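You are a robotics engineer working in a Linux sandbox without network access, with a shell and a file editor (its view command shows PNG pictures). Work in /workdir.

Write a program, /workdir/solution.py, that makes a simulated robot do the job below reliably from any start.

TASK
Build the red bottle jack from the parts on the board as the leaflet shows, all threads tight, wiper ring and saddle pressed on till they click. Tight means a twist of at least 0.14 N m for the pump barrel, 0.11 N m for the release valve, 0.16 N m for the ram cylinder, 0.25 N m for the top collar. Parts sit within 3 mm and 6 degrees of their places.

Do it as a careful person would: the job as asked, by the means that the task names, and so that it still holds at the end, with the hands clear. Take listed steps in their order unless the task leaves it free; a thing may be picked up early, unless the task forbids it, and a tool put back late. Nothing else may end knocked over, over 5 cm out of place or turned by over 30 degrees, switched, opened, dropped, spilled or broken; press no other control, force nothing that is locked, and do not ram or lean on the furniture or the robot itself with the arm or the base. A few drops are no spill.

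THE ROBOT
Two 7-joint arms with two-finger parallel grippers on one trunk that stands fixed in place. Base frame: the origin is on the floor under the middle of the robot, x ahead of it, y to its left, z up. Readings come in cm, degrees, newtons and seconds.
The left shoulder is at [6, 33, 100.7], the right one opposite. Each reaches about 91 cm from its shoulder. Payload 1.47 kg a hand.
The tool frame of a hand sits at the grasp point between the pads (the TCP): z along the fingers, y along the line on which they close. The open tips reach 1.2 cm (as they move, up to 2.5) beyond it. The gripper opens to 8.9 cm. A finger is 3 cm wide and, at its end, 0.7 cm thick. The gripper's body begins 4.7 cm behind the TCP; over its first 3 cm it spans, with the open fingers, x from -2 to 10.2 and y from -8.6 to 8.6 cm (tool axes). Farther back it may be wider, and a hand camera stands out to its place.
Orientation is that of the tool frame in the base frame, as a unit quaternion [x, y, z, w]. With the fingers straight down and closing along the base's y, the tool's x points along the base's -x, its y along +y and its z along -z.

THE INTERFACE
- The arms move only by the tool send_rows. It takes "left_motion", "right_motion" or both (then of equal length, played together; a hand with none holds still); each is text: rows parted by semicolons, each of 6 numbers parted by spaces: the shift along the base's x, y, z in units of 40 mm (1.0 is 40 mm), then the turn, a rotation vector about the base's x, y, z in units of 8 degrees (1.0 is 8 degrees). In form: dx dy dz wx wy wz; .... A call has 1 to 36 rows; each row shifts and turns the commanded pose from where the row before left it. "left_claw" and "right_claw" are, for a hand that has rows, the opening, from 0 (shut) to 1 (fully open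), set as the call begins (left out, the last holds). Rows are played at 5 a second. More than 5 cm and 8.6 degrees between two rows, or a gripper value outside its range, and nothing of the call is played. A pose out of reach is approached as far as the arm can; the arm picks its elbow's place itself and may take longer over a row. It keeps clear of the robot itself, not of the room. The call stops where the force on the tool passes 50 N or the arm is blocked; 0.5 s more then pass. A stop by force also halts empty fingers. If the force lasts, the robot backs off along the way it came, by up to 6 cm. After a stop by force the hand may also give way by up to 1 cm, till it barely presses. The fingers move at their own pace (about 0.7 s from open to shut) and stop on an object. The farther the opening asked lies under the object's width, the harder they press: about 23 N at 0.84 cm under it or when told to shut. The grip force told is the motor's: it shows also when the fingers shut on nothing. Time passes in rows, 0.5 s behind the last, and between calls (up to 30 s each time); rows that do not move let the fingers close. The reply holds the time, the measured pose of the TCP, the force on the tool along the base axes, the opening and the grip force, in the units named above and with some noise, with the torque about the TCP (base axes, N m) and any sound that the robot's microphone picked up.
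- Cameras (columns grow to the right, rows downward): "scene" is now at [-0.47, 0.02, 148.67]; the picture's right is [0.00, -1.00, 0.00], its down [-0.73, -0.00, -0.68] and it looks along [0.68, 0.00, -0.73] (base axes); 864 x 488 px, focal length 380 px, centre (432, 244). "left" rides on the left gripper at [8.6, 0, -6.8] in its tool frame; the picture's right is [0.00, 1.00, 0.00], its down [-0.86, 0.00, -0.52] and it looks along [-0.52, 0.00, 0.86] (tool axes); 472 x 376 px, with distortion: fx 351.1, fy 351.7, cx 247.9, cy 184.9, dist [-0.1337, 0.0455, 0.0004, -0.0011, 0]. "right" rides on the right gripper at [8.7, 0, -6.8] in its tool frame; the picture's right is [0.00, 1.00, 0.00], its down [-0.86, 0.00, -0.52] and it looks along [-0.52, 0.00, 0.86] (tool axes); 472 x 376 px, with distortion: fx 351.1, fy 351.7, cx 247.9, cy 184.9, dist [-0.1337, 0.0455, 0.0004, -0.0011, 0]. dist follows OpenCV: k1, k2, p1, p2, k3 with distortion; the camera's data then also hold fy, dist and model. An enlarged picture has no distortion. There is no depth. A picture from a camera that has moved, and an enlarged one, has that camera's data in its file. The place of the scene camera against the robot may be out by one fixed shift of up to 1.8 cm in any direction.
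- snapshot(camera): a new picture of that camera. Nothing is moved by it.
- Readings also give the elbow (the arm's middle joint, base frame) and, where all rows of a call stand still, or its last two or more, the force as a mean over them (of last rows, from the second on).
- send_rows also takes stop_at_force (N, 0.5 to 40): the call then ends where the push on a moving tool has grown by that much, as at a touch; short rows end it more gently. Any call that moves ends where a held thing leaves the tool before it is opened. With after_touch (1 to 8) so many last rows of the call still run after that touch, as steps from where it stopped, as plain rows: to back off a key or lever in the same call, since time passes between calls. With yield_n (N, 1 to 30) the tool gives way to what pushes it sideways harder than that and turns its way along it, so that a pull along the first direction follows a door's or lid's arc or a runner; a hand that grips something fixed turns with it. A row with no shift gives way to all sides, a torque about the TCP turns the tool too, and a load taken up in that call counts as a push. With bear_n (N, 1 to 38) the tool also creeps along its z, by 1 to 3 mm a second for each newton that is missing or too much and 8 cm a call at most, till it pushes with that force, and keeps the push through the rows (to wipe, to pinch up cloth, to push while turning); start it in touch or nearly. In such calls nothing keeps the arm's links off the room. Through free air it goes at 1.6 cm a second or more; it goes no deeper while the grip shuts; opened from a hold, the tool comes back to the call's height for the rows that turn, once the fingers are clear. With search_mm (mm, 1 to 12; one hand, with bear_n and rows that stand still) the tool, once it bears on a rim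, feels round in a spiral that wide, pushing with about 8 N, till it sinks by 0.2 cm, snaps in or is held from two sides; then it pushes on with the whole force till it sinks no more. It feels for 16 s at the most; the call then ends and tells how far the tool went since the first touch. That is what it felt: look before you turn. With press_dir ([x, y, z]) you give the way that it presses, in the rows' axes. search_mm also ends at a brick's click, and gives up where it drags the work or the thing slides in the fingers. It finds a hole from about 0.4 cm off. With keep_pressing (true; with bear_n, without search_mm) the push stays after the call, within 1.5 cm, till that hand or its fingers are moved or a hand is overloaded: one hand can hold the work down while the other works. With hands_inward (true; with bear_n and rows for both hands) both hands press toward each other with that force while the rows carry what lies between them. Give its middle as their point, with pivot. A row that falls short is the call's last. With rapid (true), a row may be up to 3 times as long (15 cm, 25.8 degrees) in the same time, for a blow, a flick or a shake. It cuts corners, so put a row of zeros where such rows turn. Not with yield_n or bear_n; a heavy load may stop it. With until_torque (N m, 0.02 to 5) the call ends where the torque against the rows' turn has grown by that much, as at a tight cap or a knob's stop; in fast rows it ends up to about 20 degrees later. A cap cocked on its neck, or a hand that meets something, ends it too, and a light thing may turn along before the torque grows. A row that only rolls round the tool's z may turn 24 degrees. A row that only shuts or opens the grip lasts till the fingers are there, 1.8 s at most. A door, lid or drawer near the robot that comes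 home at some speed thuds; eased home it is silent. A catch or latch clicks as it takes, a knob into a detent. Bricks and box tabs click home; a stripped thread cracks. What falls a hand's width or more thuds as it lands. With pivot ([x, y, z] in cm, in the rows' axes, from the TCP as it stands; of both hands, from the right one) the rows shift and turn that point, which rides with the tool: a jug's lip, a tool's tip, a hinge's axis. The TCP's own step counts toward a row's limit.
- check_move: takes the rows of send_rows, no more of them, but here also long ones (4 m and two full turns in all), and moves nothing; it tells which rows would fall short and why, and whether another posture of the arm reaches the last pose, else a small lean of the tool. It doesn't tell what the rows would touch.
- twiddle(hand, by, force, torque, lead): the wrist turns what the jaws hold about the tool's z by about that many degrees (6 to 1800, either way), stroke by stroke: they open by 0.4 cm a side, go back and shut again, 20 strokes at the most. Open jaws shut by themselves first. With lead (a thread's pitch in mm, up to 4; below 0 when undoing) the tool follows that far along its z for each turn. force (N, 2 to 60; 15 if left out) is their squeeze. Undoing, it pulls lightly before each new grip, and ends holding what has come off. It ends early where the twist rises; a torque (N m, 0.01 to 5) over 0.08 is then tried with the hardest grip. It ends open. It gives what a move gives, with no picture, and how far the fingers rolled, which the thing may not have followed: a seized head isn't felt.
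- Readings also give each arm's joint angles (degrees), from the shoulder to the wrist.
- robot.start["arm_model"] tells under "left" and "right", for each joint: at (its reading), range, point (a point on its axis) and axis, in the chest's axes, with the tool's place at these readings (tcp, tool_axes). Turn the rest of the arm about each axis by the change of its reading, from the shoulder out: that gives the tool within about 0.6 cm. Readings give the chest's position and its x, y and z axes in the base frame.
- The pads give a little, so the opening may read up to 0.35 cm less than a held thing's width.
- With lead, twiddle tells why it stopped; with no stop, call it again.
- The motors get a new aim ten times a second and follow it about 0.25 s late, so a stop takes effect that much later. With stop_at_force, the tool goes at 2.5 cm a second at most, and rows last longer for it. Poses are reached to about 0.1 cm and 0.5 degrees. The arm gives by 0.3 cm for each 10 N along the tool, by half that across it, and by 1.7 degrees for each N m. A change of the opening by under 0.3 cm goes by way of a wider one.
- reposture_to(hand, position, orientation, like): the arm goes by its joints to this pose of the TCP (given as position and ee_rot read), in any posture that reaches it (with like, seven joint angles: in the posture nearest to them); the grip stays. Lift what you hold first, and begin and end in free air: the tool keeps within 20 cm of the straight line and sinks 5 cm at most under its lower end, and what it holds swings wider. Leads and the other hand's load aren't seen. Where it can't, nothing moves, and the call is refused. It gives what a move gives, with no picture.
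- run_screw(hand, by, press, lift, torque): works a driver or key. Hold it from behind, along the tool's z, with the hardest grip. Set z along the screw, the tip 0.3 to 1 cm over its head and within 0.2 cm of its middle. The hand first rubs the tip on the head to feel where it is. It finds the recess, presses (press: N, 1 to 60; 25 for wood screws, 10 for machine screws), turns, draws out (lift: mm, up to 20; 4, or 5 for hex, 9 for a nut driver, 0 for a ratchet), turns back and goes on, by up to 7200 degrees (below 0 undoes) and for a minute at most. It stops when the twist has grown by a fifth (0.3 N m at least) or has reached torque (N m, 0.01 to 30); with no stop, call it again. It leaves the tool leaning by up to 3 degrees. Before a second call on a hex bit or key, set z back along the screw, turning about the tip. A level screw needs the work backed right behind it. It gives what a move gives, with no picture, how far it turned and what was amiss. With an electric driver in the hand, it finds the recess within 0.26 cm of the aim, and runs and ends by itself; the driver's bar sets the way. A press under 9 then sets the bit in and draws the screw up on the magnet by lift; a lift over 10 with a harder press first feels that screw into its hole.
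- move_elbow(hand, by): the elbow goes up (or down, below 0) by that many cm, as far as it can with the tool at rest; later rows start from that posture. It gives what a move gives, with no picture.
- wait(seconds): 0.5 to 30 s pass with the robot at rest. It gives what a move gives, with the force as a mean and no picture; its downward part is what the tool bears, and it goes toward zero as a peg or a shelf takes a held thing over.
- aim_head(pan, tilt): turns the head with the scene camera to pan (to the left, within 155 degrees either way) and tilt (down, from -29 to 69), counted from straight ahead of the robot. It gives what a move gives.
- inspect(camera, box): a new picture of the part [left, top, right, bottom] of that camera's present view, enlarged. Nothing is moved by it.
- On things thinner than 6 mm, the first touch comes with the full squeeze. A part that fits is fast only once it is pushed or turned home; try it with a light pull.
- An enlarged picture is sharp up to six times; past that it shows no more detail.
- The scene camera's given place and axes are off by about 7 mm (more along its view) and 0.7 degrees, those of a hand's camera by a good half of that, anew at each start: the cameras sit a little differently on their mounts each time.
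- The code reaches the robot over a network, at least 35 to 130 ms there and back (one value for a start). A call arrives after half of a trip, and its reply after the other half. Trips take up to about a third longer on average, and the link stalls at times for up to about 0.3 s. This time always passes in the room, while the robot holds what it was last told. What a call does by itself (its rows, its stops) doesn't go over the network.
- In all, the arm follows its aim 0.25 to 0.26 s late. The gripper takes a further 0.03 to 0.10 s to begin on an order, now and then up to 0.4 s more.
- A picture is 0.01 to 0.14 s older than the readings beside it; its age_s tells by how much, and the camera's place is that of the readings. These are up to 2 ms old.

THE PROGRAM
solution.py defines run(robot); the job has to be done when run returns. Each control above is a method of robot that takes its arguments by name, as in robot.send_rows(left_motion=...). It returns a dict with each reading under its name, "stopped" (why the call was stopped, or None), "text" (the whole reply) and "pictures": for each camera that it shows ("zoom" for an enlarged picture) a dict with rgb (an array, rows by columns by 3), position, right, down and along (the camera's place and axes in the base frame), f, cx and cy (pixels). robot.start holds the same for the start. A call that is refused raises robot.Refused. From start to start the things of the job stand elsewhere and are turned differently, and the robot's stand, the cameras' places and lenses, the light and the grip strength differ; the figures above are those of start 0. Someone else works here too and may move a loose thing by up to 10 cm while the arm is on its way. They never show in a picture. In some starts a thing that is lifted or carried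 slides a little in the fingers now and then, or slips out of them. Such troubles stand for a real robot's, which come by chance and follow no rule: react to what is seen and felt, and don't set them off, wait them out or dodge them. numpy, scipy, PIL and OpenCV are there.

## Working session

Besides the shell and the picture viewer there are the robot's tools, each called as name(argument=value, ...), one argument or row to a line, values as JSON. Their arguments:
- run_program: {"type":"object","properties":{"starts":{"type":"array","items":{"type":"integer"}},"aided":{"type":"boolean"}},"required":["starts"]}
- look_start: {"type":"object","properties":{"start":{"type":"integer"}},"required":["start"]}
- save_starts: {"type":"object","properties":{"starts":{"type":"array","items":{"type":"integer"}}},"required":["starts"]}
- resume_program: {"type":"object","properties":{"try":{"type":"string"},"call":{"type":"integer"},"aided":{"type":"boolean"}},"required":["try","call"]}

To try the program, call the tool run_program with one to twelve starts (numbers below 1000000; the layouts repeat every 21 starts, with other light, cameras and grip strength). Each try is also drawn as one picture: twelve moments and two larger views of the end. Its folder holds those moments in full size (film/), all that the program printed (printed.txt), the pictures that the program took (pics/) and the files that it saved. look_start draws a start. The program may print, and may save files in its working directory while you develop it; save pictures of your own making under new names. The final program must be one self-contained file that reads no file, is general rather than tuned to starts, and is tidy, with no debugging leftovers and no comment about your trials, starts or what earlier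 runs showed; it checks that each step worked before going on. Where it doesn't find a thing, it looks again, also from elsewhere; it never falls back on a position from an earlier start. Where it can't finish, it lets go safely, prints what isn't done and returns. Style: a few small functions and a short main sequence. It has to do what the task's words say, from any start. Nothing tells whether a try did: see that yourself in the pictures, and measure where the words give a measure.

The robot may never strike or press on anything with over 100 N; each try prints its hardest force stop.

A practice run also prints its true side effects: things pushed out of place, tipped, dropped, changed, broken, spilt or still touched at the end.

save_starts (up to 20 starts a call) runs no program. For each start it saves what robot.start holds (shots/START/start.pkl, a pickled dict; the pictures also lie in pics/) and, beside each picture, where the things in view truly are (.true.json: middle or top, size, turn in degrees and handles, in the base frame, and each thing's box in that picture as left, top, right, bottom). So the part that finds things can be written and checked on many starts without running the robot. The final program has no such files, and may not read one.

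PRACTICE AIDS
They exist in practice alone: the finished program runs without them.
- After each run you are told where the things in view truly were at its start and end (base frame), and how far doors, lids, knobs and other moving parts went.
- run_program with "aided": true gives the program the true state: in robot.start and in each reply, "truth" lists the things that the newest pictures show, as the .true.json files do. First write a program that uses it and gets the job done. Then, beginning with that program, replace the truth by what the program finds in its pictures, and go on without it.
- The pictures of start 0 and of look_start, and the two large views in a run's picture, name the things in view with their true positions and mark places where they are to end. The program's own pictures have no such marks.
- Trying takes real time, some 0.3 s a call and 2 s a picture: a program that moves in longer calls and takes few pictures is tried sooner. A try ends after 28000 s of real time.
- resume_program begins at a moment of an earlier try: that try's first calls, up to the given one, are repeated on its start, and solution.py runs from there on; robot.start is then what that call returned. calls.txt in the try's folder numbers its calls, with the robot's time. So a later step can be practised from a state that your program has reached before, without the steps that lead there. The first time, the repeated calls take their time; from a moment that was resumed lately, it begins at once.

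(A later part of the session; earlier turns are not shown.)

run_program(
  starts=[0,1,2,3,4,5,6,7,8,9,10],
  aided=true,
)

```text
start 0: the program ran to its end; ended at 83 s after 74 calls; force stops 0; side effects: none; picture: runs/010_start0/film.png
truly, at the start (base frame, cm): check valve middle [53.9, -9.4, 88.3], turned -122.0 degrees; pump plunger middle [42.0, -12.8, 88.7], turned -52.0 degrees; tank seal middle [49.0, 24.5, 88.9], turned -90.0 degrees; oil tank middle [57.1, 28.4, 92.2], turned 32.0 degrees; ram middle [58.0, -8.8, 94.5], turned -90.0 degrees; pump barrel middle [63.3, -8.2, 89.7], turned 168.0 degrees; release valve middle [48.5, 16.2, 89.4], turned -90.0 degrees; ram cylinder middle [53.8, 16.1, 93.0], turned -105.0 degrees; top collar middle [52.9, -23.5, 88.6], turned -178.0 degrees; wiper ring middle [47.7, 8.5, 89.0], turned -90.0 degrees; saddle middle [66.0, -13.2, 87.5], turned -94.0 degrees; vice jaw middle [40.7, -38.5, 93.0], slid to 0.0 (shut 0.0, open 8.0); jack board middle [53.5, 4.0, 87.7], turned -90.0 degrees; jack base middle [57.0, 4.0, 89.1], turned -90.0 degrees; vice screw bar middle [33.3, -38.5, 90.6], turned to 0.0 degrees (shut 0.0, open 200.0)
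truly, at the end (base frame, cm): check valve middle [53.9, -9.4, 88.3], turned -122.0 degrees; pump plunger middle [42.0, -12.8, 88.7], turned -52.0 degrees; tank seal middle [49.0, 24.5, 88.9], turned -90.0 degrees; oil tank middle [57.1, 28.4, 92.2], turned 32.0 degrees; ram middle [58.0, -8.8, 94.5], turned -90.0 degrees; pump barrel middle [63.3, -8.2, 89.7], turned 168.0 degrees; release valve middle [48.5, 16.2, 89.4], turned -90.0 degrees; ram cylinder middle [53.8, 16.1, 93.0], turned -105.0 degrees; top collar middle [52.9, -23.5, 88.6], turned -178.0 degrees; wiper ring middle [47.7, 8.5, 89.0], turned -90.0 degrees; saddle middle [66.0, -13.2, 87.5], turned -94.0 degrees; vice jaw middle [40.7, -38.5, 93.0], slid to 0.0 (shut 0.0, open 8.0); vice screw bar middle [33.3, -38.5, 90.6], turned to 0.0 degrees (shut 0.0, open 200.0); jack leaflet middle [53.0, 59.6, 99.3], turned -86.0 degrees
truly, parts that move: vice jaw slides from 0 (shut) to 80 (open) mm: 0 at the start, 0 to 0 on the way, 0 at the end; vice screw bar turns from 0 (shut) to 200 (open) degrees: 0 at the start, 0 to 0 on the way, 0 at the end
board score 0.48
[56.22  5.47 89.53] 0.28 5.85

start 1: the program ran to its end; ended at 79 s after 74 calls; force stops 0; side effects: none; picture: runs/010_start1/film.png
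truly, at the start (base frame, cm): check valve middle [47.2, 12.8, 86.9], turned -2.0 degrees; pump plunger middle [63.0, -26.9, 90.1], turned 7.0 degrees; tank seal middle [54.0, 19.5, 88.9], turned -90.0 degrees; oil tank middle [61.6, 24.0, 92.2], turned 165.0 degrees; ram middle [63.0, -13.8, 94.5], turned -90.0 degrees; pump barrel middle [62.4, -31.6, 88.3], turned 41.0 degrees; release valve middle [53.5, 11.2, 89.4], turned -90.0 degrees; ram cylinder middle [76.2, 26.0, 91.6], turned 39.0 degrees; top collar middle [71.5, -11.8, 87.2], turned 5.0 degrees; wiper ring middle [52.7, 3.5, 89.0], turned -90.0 degrees; saddle middle [46.5, -9.4, 87.1], turned -145.0 degrees; jack board middle [58.5, -1.0, 87.7], turned -90.0 degrees; jack base middle [62.0, -1.0, 89.1], turned -90.0 degrees; vice jaw middle [45.7, -43.5, 93.0], slid to 0.0 (shut 0.0, open 8.0); vice screw bar middle [38.3, -43.5, 90.6], turned to 0.0 degrees (shut 0.0, open 200.0)
truly, at the end (base frame, cm): check valve middle [47.2, 12.8, 86.9], turned -2.0 degrees; pump plunger middle [63.0, -26.9, 90.1], turned 7.0 degrees; tank seal middle [54.0, 19.5, 88.9], turned -90.0 degrees; oil tank middle [61.6, 24.0, 92.2], turned 165.0 degrees; ram middle [63.0, -13.8, 94.5], turned -90.0 degrees; pump barrel middle [62.4, -31.6, 88.3], turned 41.0 degrees; release valve middle [53.5, 11.2, 89.4], turned -90.0 degrees; ram cylinder middle [76.2, 26.0, 91.6], turned 39.0 degrees; top collar middle [71.5, -11.8, 87.2], turned 5.0 degrees; wiper ring middle [52.7, 3.5, 89.0], turned -90.0 degrees; saddle middle [46.5, -9.4, 87.1], turned -145.0 degrees; vice screw bar middle [38.3, -43.5, 90.6], turned to 0.0 degrees (shut 0.0, open 200.0); vice jaw middle [45.7, -43.5, 93.0], slid to 0.0 (shut 0.0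, open 8.0); jack leaflet middle [60.1, 53.1, 99.3], turned -89.0 degrees
truly, parts that move: vice jaw slides from 0 (shut) to 80 (open) mm: 0 at the start, 0 to 0 on the way, 0 at the end; vice screw bar turns from 0 (shut) to 200 (open) degrees: 0 at the start, 0 to 0 on the way, 0 at the end; rag drawer slides from 0 (shut) to 320 (open) mm: 0 at the start, 0 to 0 on the way, 0 at the end
board score 0.5
[60.46 -0.46 88.9 ] -0.27 5.84

start 2: the program ran to its end; ended at 84 s after 74 calls; force stops 0; side effects: none; picture: runs/010_start2/film.png
truly, at the start (base frame, cm): check valve middle [71.2, -5.7, 86.7], turned 92.0 degrees; pump plunger middle [47.7, -2.1, 88.7], turned -2.0 degrees; tank seal middle [54.0, 29.5, 88.9], turned -90.0 degrees; oil tank middle [66.5, 31.4, 92.2], turned 29.0 degrees; ram middle [63.0, -3.8, 94.5], turned -90.0 degrees; pump barrel middle [50.1, -14.9, 89.7], turned 33.0 degrees; release valve middle [53.5, 21.2, 89.4], turned -90.0 degrees; ram cylinder middle [48.9, 3.8, 93.0], turned -79.0 degrees; top collar middle [55.6, -22.7, 88.0], turned -90.0 degrees; wiper ring middle [52.7, 13.5, 89.0], turned -90.0 degrees; saddle middle [72.8, 7.0, 87.1], turned 167.0 degrees; vice jaw middle [45.8, -33.5, 93.0], slid to 0.0 (shut 0.0, open 8.0); vice screw bar middle [38.3, -33.5, 90.6], turned to 0.0 degrees (shut 0.0, open 200.0); jack board middle [58.5, 9.0, 87.7], turned -90.0 degrees; jack base middle [62.0, 9.0, 89.1], turned -90.0 degrees
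truly, at the end (base frame, cm): check valve middle [71.2, -5.7, 86.7], turned 92.0 degrees; pump plunger middle [47.7, -2.1, 88.7], turned -2.0 degrees; tank seal middle [54.0, 29.5, 88.9], turned -90.0 degrees; oil tank middle [66.5, 31.4, 92.2], turned 29.0 degrees; ram middle [63.0, -3.8, 94.5], turned -90.0 degrees; pump barrel middle [50.1, -14.9, 89.7], turned 33.0 degrees; release valve middle [53.5, 21.2, 89.4], turned -90.0 degrees; ram cylinder middle [48.9, 3.8, 93.0], turned -79.0 degrees; top collar middle [55.6, -22.7, 88.0], turned -90.0 degrees; wiper ring middle [52.7, 13.5, 89.0], turned -90.0 degrees; saddle middle [72.8, 7.0, 87.1], turned 167.0 degrees; vice screw bar middle [38.3, -33.5, 90.6], turned to 0.0 degrees (shut 0.0, open 200.0); vice jaw middle [45.8, -33.5, 93.0], slid to 0.0 (shut 0.0, open 8.0); jack leaflet middle [59.3, 61.9, 99.3], turned -91.0 degrees
truly, parts that move: vice jaw slides from 0 (shut) to 80 (open) mm: 0 at the start, 0 to 0 on the way, 0 at the end; vice screw bar turns from 0 (shut) to 200 (open) degrees: 0 at the start, 0 to 0 on the way, 0 at the end
board score 0.46
[60.66  8.68 90.02] -0.03 5.93

start 3: the program ran to its end; ended at 82 s after 74 calls; force stops 0; side effects: none; picture: runs/010_start3/film.png
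truly, at the start (base frame, cm): check valve middle [63.3, 3.0, 88.3], turned -142.0 degrees; pump plunger middle [55.1, -42.4, 88.7], turned 134.0 degrees; tank seal middle [59.0, 9.5, 88.9], turned -90.0 degrees; oil tank middle [68.0, 10.5, 92.2], turned -90.0 degrees; ram middle [68.0, -23.8, 94.5], turned -90.0 degrees; pump barrel middle [60.2, -18.7, 89.7], turned 122.0 degrees; release valve middle [58.5, 1.2, 89.4], turned -90.0 degrees; ram cylinder middle [75.0, 23.2, 87.4], turned -20.0 degrees; top collar middle [76.6, -22.6, 87.2], turned -68.0 degrees; wiper ring middle [57.7, -6.5, 89.0], turned -90.0 degrees; saddle middle [62.9, 16.9, 88.5], turned -26.0 degrees; jack board middle [63.5, -11.0, 87.7], turned -90.0 degrees; jack base middle [67.0, -11.0, 89.1], turned -90.0 degrees
truly, at the end (base frame, cm): check valve middle [63.3, 3.0, 88.3], turned -142.0 degrees; pump plunger middle [55.1, -42.4, 88.7], turned 134.0 degrees; tank seal middle [59.0, 9.5, 88.9], turned -90.0 degrees; oil tank middle [68.0, 10.5, 92.2], turned -90.0 degrees; ram middle [68.0, -23.8, 94.5], turned -90.0 degrees; pump barrel middle [60.2, -18.7, 89.7], turned 122.0 degrees; release valve middle [58.5, 1.2, 89.4], turned -90.0 degrees; ram cylinder middle [75.0, 23.2, 87.4], turned -20.0 degrees; top collar middle [76.6, -22.6, 87.2], turned -68.0 degrees; wiper ring middle [57.7, -6.5, 89.0], turned -90.0 degrees; saddle middle [62.9, 16.9, 88.5], turned -26.0 degrees; vice screw bar middle [43.3, -53.5, 90.6], turned to 0.0 degrees (shut 0.0, open 200.0); vice jaw middle [50.7, -53.5, 93.0], slid to 0.0 (shut 0.0, open 8.0); jack leaflet middle [62.7, 44.1, 99.3], turned -90.0 degrees
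truly, parts that move: tool rest slides from 0 (shut) to 16 (open) mm: 0 at the start, 0 to 0 on the way, 0 at the end; vice screw bar turns from 0 (shut) to 200 (open) degrees: 0 at the start, 0 to 0 on the way, 0 at the end; vice jaw slides from 0 (shut) to 80 (open) mm: 0 at the start, 0 to 0 on the way, 0 at the end; rag drawer slides from 0 (shut) to 320 (open) mm: 0 at the start, 0 to 0 on the way, 0 at the end
board score 0.48
[ 65.86 -11.06  89.02] 0.5 5.53

start 4: the program ran to its end; ended at 84 s after 74 calls; force stops 0; side effects: none; picture: runs/010_start4/film.png
truly, at the start (base frame, cm): check valve middle [52.2, -23.9, 86.9], turned 24.0 degrees; pump plunger middle [77.2, -23.8, 88.7], turned -107.0 degrees; tank seal middle [59.0, 9.5, 88.9], turned -90.0 degrees; oil tank middle [70.4, 13.0, 92.2], turned 159.0 degrees; ram middle [68.0, -23.8, 94.5], turned -90.0 degrees; pump barrel middle [58.8, -18.3, 89.7], turned 179.0 degrees; release valve middle [58.5, 1.2, 89.4], turned -90.0 degrees; ram cylinder middle [52.0, 2.6, 91.6], turned -106.0 degrees; top collar middle [63.9, -38.2, 88.6], turned -47.0 degrees; wiper ring middle [57.7, -6.5, 89.0], turned -90.0 degrees; saddle middle [72.8, 1.9, 88.5], turned -48.0 degrees; jack leaflet middle [64.7, 41.3, 99.3], turned -89.0 degrees; stone cover middle [57.5, 81.7, 97.5], turned to 0.0 degrees (shut 0.0, open 85.0); vice screw bar middle [43.3, -53.5, 90.6], turned to 0.0 degrees (shut 0.0, open 200.0); jack board middle [63.5, -11.0, 87.7], turned -90.0 degrees; vice jaw middle [50.7, -53.5, 93.0], slid to 0.0 (shut 0.0, open 8.0)
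truly, at the end (base frame, cm): check valve middle [52.2, -23.9, 86.9], turned 24.0 degrees; pump plunger middle [77.2, -23.8, 88.7], turned -107.0 degrees; tank seal middle [59.0, 9.5, 88.9], turned -90.0 degrees; oil tank middle [70.4, 13.0, 92.2], turned 159.0 degrees; ram middle [68.0, -23.8, 94.5], turned -90.0 degrees; pump barrel middle [58.8, -18.3, 89.7], turned 179.0 degrees; release valve middle [58.5, 1.2, 89.4], turned -90.0 degrees; ram cylinder middle [52.0, 2.6, 91.6], turned -106.0 degrees; top collar middle [63.9, -38.2, 88.6], turned -47.0 degrees; wiper ring middle [57.7, -6.5, 89.0], turned -90.0 degrees; saddle middle [72.8, 1.9, 88.5], turned -48.0 degrees; vice screw bar middle [43.3, -53.5, 90.6], turned to 0.0 degrees (shut 0.0, open 200.0); vice jaw middle [50.7, -53.5, 93.0], slid to 0.0 (shut 0.0, open 8.0); jack leaflet middle [64.7, 41.3, 99.3], turned -89.0 degrees
truly, parts that move: stone cover turns from 0 (shut) to 85 (open) degrees: 0 at the start, 0 to 0 on the way, 0 at the end; vice screw bar turns from 0 (shut) to 200 (open) degrees: 0 at the start, 0 to 0 on the way, 0 at the end; vice jaw slides from 0 (shut) to 80 (open) mm: 0 at the start, 0 to 0 on the way, 0 at the end; rag drawer slides from 0 (shut) to 320 (open) mm: 0 at the start, 0 to 0 on the way, 0 at the end
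board score 0.48
[ 66.84 -10.72  89.63] 0.22 7.52

start 5: the program ran to its end; ended at 82 s after 74 calls; force stops 0; side effects: none; picture: runs/010_start5/film.png
truly, at the start (base frame, cm): check valve middle [41.8, 15.8, 86.7], turned -90.0 degrees; pump plunger middle [66.2, -8.4, 88.7], turned -174.0 degrees; tank seal middle [49.0, 24.5, 88.9], turned -90.0 degrees; oil tank middle [60.5, 27.3, 92.2], turned 27.0 degrees; ram middle [58.0, -8.8, 94.5], turned -90.0 degrees; pump barrel middle [62.1, -10.4, 89.7], turned -27.0 degrees; release valve middle [48.5, 16.2, 89.4], turned -90.0 degrees; ram cylinder middle [54.2, 15.0, 93.0], turned -108.0 degrees; top collar middle [58.3, -26.9, 87.2], turned 162.0 degrees; wiper ring middle [47.7, 8.5, 89.0], turned -90.0 degrees; saddle middle [67.5, 1.3, 87.1], turned -40.0 degrees; vice jaw middle [40.7, -38.5, 93.0], slid to 0.0 (shut 0.0, open 8.0); jack board middle [53.5, 4.0, 87.7], turned -90.0 degrees; jack base middle [57.0, 4.0, 89.1], turned -90.0 degrees; vice screw bar middle [33.3, -38.5, 90.6], turned to 0.0 degrees (shut 0.0, open 200.0)
truly, at the end (base frame, cm): check valve middle [41.8, 15.8, 86.7], turned -90.0 degrees; pump plunger middle [66.2, -8.4, 88.7], turned -174.0 degrees; tank seal middle [49.0, 24.5, 88.9], turned -90.0 degrees; oil tank middle [60.5, 27.3, 92.2], turned 27.0 degrees; ram middle [58.0, -8.8, 94.5], turned -90.0 degrees; pump barrel middle [62.1, -10.4, 89.7], turned -27.0 degrees; release valve middle [48.5, 16.2, 89.4], turned -90.0 degrees; ram cylinder middle [54.2, 15.0, 93.0], turned -108.0 degrees; top collar middle [58.3, -26.9, 87.2], turned 162.0 degrees; wiper ring middle [47.7, 8.5, 89.0], turned -90.0 degrees; saddle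 middle [67.5, 1.3, 87.1], turned -40.0 degrees; vice jaw middle [40.7, -38.5, 93.0], slid to 0.0 (shut 0.0, open 8.0); vice screw bar middle [33.3, -38.5, 90.6], turned to 0.0 degrees (shut 0.0, open 200.0); jack leaflet middle [55.7, 59.5, 99.3], turned -90.0 degrees
truly, parts that move: vice jaw slides from 0 (shut) to 80 (open) mm: 0 at the start, 0 to 0 on the way, 0 at the end; vice screw bar turns from 0 (shut) to 200 (open) degrees: 0 at the start, 0 to 0 on the way, 0 at the end
board score 0.49
[56.58  4.33 88.74] 0.17 6.07

start 6: the program ran to its end; ended at 80 s after 74 calls; force stops 0; side effects: none; picture: runs/010_start6/film.png
truly, at the start (base frame, cm): check valve middle [58.3, -1.2, 88.3], turned 93.0 degrees; pump plunger middle [51.3, -14.9, 88.7], turned 5.0 degrees; tank seal middle [59.0, 19.5, 88.9], turned -90.0 degrees; oil tank middle [69.5, 21.8, 92.2], turned -166.0 degrees; ram middle [68.0, -13.8, 94.5], turned -90.0 degrees; pump barrel middle [51.9, -31.6, 88.3], turned -167.0 degrees; release valve middle [58.5, 11.2, 89.4], turned -90.0 degrees; ram cylinder middle [63.0, 26.4, 93.0], turned -10.0 degrees; top collar middle [70.7, -29.8, 88.4], turned 52.0 degrees; wiper ring middle [57.7, 3.5, 89.0], turned -90.0 degrees; saddle middle [54.6, 10.7, 88.5], turned -40.0 degrees; vice screw bar middle [43.3, -43.5, 90.6], turned to 0.0 degrees (shut 0.0, open 200.0); vice jaw middle [50.7, -43.5, 93.0], slid to 0.0 (shut 0.0, open 8.0); jack board middle [63.5, -1.0, 87.7], turned -90.0 degrees; jack base middle [67.0, -1.0, 89.1], turned -90.0 degrees
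truly, at the end (base frame, cm): check valve middle [58.3, -1.2, 88.3], turned 93.0 degrees; pump plunger middle [51.3, -14.9, 88.7], turned 5.0 degrees; tank seal middle [59.0, 19.5, 88.9], turned -90.0 degrees; oil tank middle [69.5, 21.8, 92.2], turned -166.0 degrees; ram middle [68.0, -13.8, 94.5], turned -90.0 degrees; pump barrel middle [51.9, -31.6, 88.3], turned -167.0 degrees; release valve middle [58.5, 11.2, 89.4], turned -90.0 degrees; ram cylinder middle [63.0, 26.4, 93.0], turned -10.0 degrees; top collar middle [70.7, -29.8, 88.4], turned 52.0 degrees; wiper ring middle [57.7, 3.5, 89.0], turned -90.0 degrees; saddle middle [54.6, 10.7, 88.5], turned -40.0 degrees; vice screw bar middle [43.3, -43.5, 90.6], turned to 0.0 degrees (shut 0.0, open 200.0); vice jaw middle [50.7, -43.5, 93.0], slid to 0.0 (shut 0.0, open 8.0); jack leaflet middle [64.1, 55.4, 99.3], turned -91.0 degrees
truly, parts that move: vice screw bar turns from 0 (shut) to 200 (open) degrees: 0 at the start, 0 to 0 on the way, 0 at the end; vice jaw slides from 0 (shut) to 80 (open) mm: 0 at the start, 0 to 0 on the way, 0 at the end; rag drawer slides from 0 (shut) to 320 (open) mm: 0 at the start, 0 to 0 on the way, 0 at the end
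board score 0.47
[65.37 -1.41 88.21] 1.99 5.6

start 7: the program ran to its end; ended at 84 s after 74 calls; force stops 0; side effects: none; picture: runs/010_start7/film.png
truly, at the start (base frame, cm): check valve middle [69.8, -16.8, 86.9], turned -143.0 degrees; pump plunger middle [71.2, -10.3, 86.7], turned 109.0 degrees; tank seal middle [54.0, 29.5, 88.9], turned -90.0 degrees; oil tank middle [62.4, 35.5, 92.2], turned -178.0 degrees; ram middle [63.0, -3.8, 94.5], turned -90.0 degrees; pump barrel middle [47.1, -11.5, 88.3], turned -171.0 degrees; release valve middle [53.5, 21.2, 89.4], turned -90.0 degrees; ram cylinder middle [72.5, 27.9, 91.6], turned 38.0 degrees; top collar middle [57.3, -21.9, 87.2], turned -69.0 degrees; wiper ring middle [52.7, 13.5, 89.0], turned -90.0 degrees; saddle middle [64.9, -21.2, 87.1], turned 165.0 degrees; vice jaw middle [45.8, -33.5, 93.0], slid to 0.0 (shut 0.0, open 8.0); vice screw bar middle [38.3, -33.5, 90.6], turned to 0.0 degrees (shut 0.0, open 200.0); jack board middle [58.5, 9.0, 87.7], turned -90.0 degrees; jack base middle [62.0, 9.0, 89.1], turned -90.0 degrees
truly, at the end (base frame, cm): check valve middle [69.8, -16.8, 86.9], turned -143.0 degrees; pump plunger middle [71.2, -10.3, 86.7], turned 109.0 degrees; tank seal middle [54.0, 29.5, 88.9], turned -90.0 degrees; oil tank middle [62.4, 35.5, 92.2], turned -178.0 degrees; ram middle [63.0, -3.8, 94.5], turned -90.0 degrees; pump barrel middle [47.1, -11.5, 88.3], turned -171.0 degrees; release valve middle [53.5, 21.2, 89.4], turned -90.0 degrees; ram cylinder middle [72.5, 27.9, 91.6], turned 38.0 degrees; top collar middle [57.3, -21.9, 87.2], turned -69.0 degrees; wiper ring middle [52.7, 13.5, 89.0], turned -90.0 degrees; saddle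 middle [64.9, -21.2, 87.1], turned 165.0 degrees; vice screw bar middle [38.3, -33.5, 90.6], turned to 0.0 degrees (shut 0.0, open 200.0); vice jaw middle [45.8, -33.5, 93.0], slid to 0.0 (shut 0.0, open 8.0); jack leaflet middle [60.5, 66.3, 99.3], turned -90.0 degrees
truly, parts that move: vice jaw slides from 0 (shut) to 80 (open) mm: 0 at the start, 0 to 0 on the way, 0 at the end; vice screw bar turns from 0 (shut) to 200 (open) degrees: 0 at the start, 0 to 0 on the way, 0 at the end
board score 0.47
[60.76  8.75 89.9 ] -0.25 5.8

start 8: the program ran to its end; ended at 79 s after 74 calls; force stops 0; side effects: none; picture: runs/010_start8/film.png
truly, at the start (base frame, cm): check valve middle [56.9, -25.7, 88.3], turned 26.0 degrees; pump plunger middle [57.5, -17.1, 90.1], turned 96.0 degrees; tank seal middle [54.0, 14.5, 88.9], turned -90.0 degrees; oil tank middle [61.3, 12.1, 92.2], turned 13.0 degrees; ram middle [63.0, -18.8, 94.5], turned -90.0 degrees; pump barrel middle [58.7, -38.1, 87.1], turned -177.0 degrees; release valve middle [53.5, 6.2, 89.4], turned -90.0 degrees; ram cylinder middle [70.7, 17.0, 91.6], turned 149.0 degrees; top collar middle [67.3, -28.6, 88.6], turned -13.0 degrees; wiper ring middle [52.7, -1.5, 89.0], turned -90.0 degrees; saddle middle [70.9, -10.7, 87.1], turned -92.0 degrees; jack board middle [58.5, -6.0, 87.7], turned -90.0 degrees; jack base middle [62.0, -6.0, 89.1], turned -90.0 degrees; vice screw bar middle [38.3, -48.5, 90.6], turned to 0.0 degrees (shut 0.0, open 200.0); vice jaw middle [45.8, -48.5, 93.0], slid to 0.0 (shut 0.0, open 8.0); jack leaflet middle [58.8, 46.2, 99.3], turned -87.0 degrees
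truly, at the end (base frame, cm): check valve middle [56.9, -25.7, 88.3], turned 26.0 degrees; pump plunger middle [57.5, -17.1, 90.1], turned 96.0 degrees; tank seal middle [54.0, 14.5, 88.9], turned -90.0 degrees; oil tank middle [61.3, 12.1, 92.2], turned 13.0 degrees; ram middle [63.0, -18.8, 94.5], turned -90.0 degrees; pump barrel middle [58.7, -38.1, 87.1], turned -177.0 degrees; release valve middle [53.5, 6.2, 89.4], turned -90.0 degrees; ram cylinder middle [70.7, 17.0, 91.6], turned 149.0 degrees; top collar middle [67.3, -28.6, 88.6], turned -13.0 degrees; wiper ring middle [52.7, -1.5, 89.0], turned -90.0 degrees; saddle middle [70.9, -10.7, 87.1], turned -92.0 degrees; vice screw bar middle [38.3, -48.5, 90.6], turned to 0.0 degrees (shut 0.0, open 200.0); vice jaw middle [45.8, -48.5, 93.0], slid to 0.0 (shut 0.0, open 8.0); jack leaflet middle [58.8, 46.2, 99.3], turned -87.0 degrees
truly, parts that move: vice screw bar turns from 0 (shut) to 200 (open) degrees: 0 at the start, 0 to 0 on the way, 0 at the end; vice jaw slides from 0 (shut) to 80 (open) mm: 0 at the start, 0 to 0 on the way, 0 at the end; rag drawer slides from 0 (shut) to 320 (open) mm: 0 at the start, 0 to 0 on the way, 0 at the end
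board score 0.5
[60.99 -7.67 88.96] -1.0 5.87

start 9: the program ran to its end; ended at 86 s after 74 calls; force stops 0; side effects: none; picture: runs/010_start9/film.png
truly, at the start (base frame, cm): check valve middle [51.7, 10.3, 86.7], turned 93.0 degrees; pump plunger middle [52.4, 1.4, 88.7], turned 142.0 degrees; tank seal middle [59.0, 24.5, 88.9], turned -90.0 degrees; oil tank middle [71.4, 25.9, 92.2], turned 122.0 degrees; ram middle [68.0, -8.8, 94.5], turned -90.0 degrees; pump barrel middle [76.8, -2.6, 88.3], turned -15.0 degrees; release valve middle [58.5, 16.2, 89.4], turned -90.0 degrees; ram cylinder middle [63.8, 30.5, 93.0], turned -107.0 degrees; top collar middle [71.1, -18.5, 88.6], turned -90.0 degrees; wiper ring middle [57.7, 8.5, 89.0], turned -90.0 degrees; saddle middle [63.8, -14.9, 88.5], turned -139.0 degrees; vice screw bar middle [43.3, -38.5, 90.6], turned to 0.0 degrees (shut 0.0, open 200.0); vice jaw middle [50.7, -38.5, 93.0], slid to 0.0 (shut 0.0, open 8.0); jack board middle [63.5, 4.0, 87.7], turned -90.0 degrees; jack base middle [67.0, 4.0, 89.1], turned -90.0 degrees
truly, at the end (base frame, cm): check valve middle [51.7, 10.3, 86.7], turned 93.0 degrees; pump plunger middle [52.4, 1.4, 88.7], turned 142.0 degrees; tank seal middle [59.0, 24.5, 88.9], turned -90.0 degrees; oil tank middle [71.4, 25.9, 92.2], turned 122.0 degrees; ram middle [68.0, -8.8, 94.5], turned -90.0 degrees; pump barrel middle [76.8, -2.6, 88.3], turned -15.0 degrees; release valve middle [58.5, 16.2, 89.4], turned -90.0 degrees; ram cylinder middle [63.8, 30.5, 93.0], turned -107.0 degrees; top collar middle [71.1, -18.5, 88.6], turned -90.0 degrees; wiper ring middle [57.7, 8.5, 89.0], turned -90.0 degrees; saddle middle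 [63.8, -14.9, 88.5], turned -139.0 degrees; vice screw bar middle [43.3, -38.5, 90.6], turned to 0.0 degrees (shut 0.0, open 200.0); vice jaw middle [50.7, -38.5, 93.0], slid to 0.0 (shut 0.0, open 8.0); jack leaflet middle [64.4, 59.4, 99.3], turned -88.0 degrees
truly, parts that move: vice screw bar turns from 0 (shut) to 200 (open) degrees: 0 at the start, 0 to 0 on the way, 0 at the end; vice jaw slides from 0 (shut) to 80 (open) mm: 0 at the start, 0 to 0 on the way, 0 at the end; rag drawer slides from 0 (shut) to 320 (open) mm: 0 at the start, 0 to 0 on the way, 0 at the end
board score 0.48
[65.97  3.29 88.53] -0.18 5.7

start 10: the program ran to its end; ended at 87 s after 74 calls; force stops 0; side effects: none; picture: runs/010_start10/film.png
truly, at the start (base frame, cm): check valve middle [54.7, -26.7, 86.9], turned -15.0 degrees; pump plunger middle [48.5, 2.0, 88.0], turned 51.0 degrees; tank seal middle [54.0, 24.5, 88.9], turned -90.0 degrees; oil tank middle [66.6, 25.2, 92.2], turned -117.0 degrees; ram middle [63.0, -8.8, 94.5], turned -90.0 degrees; pump barrel middle [49.9, -5.3, 89.7], turned 154.0 degrees; release valve middle [53.5, 16.2, 89.4], turned -90.0 degrees; ram cylinder middle [67.4, 14.4, 93.0], turned 47.0 degrees; top collar middle [60.1, -27.8, 87.2], turned 85.0 degrees; wiper ring middle [52.7, 8.5, 89.0], turned -90.0 degrees; saddle middle [46.2, 22.0, 87.4], turned -92.0 degrees; jack leaflet middle [59.4, 56.2, 99.3], turned -94.0 degrees; vice jaw middle [45.7, -38.5, 93.0], slid to 0.0 (shut 0.0, open 8.0); vice screw bar middle [38.3, -38.5, 90.6], turned to 0.0 degrees (shut 0.0, open 200.0); jack board middle [58.5, 4.0, 87.7], turned -90.0 degrees; jack base middle [62.0, 4.0, 89.1], turned -90.0 degrees
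truly, at the end (base frame, cm): check valve middle [54.7, -26.7, 86.9], turned -15.0 degrees; pump plunger middle [48.5, 2.0, 88.0], turned 51.0 degrees; tank seal middle [54.0, 24.5, 88.9], turned -90.0 degrees; oil tank middle [66.6, 25.2, 92.2], turned -117.0 degrees; ram middle [63.0, -8.8, 94.5], turned -90.0 degrees; pump barrel middle [49.9, -5.3, 89.7], turned 154.0 degrees; release valve middle [53.5, 16.2, 89.4], turned -90.0 degrees; ram cylinder middle [67.4, 14.4, 93.0], turned 47.0 degrees; top collar middle [60.1, -27.8, 87.2], turned 85.0 degrees; wiper ring middle [52.7, 8.5, 89.0], turned -90.0 degrees; saddle middle [46.2, 22.0, 87.4], turned -92.0 degrees; vice screw bar middle [38.3, -38.5, 90.6], turned to 0.0 degrees (shut 0.0, open 200.0); vice jaw middle [45.7, -38.5, 93.0], slid to 0.0 (shut 0.0, open 8.0); jack leaflet middle [59.4, 56.2, 99.3], turned -94.0 degrees
truly, parts that move: vice jaw slides from 0 (shut) to 80 (open) mm: 0 at the start, 0 to 0 on the way, 0 at the end; vice screw bar turns from 0 (shut) to 200 (open) degrees: 0 at the start, 0 to 0 on the way, 0 at the end; rag drawer slides from 0 (shut) to 320 (open) mm: 0 at the start, 0 to 0 on the way, 0 at the end
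board score 0.5
[59.9   3.43 87.73] 0.79 7.29
```

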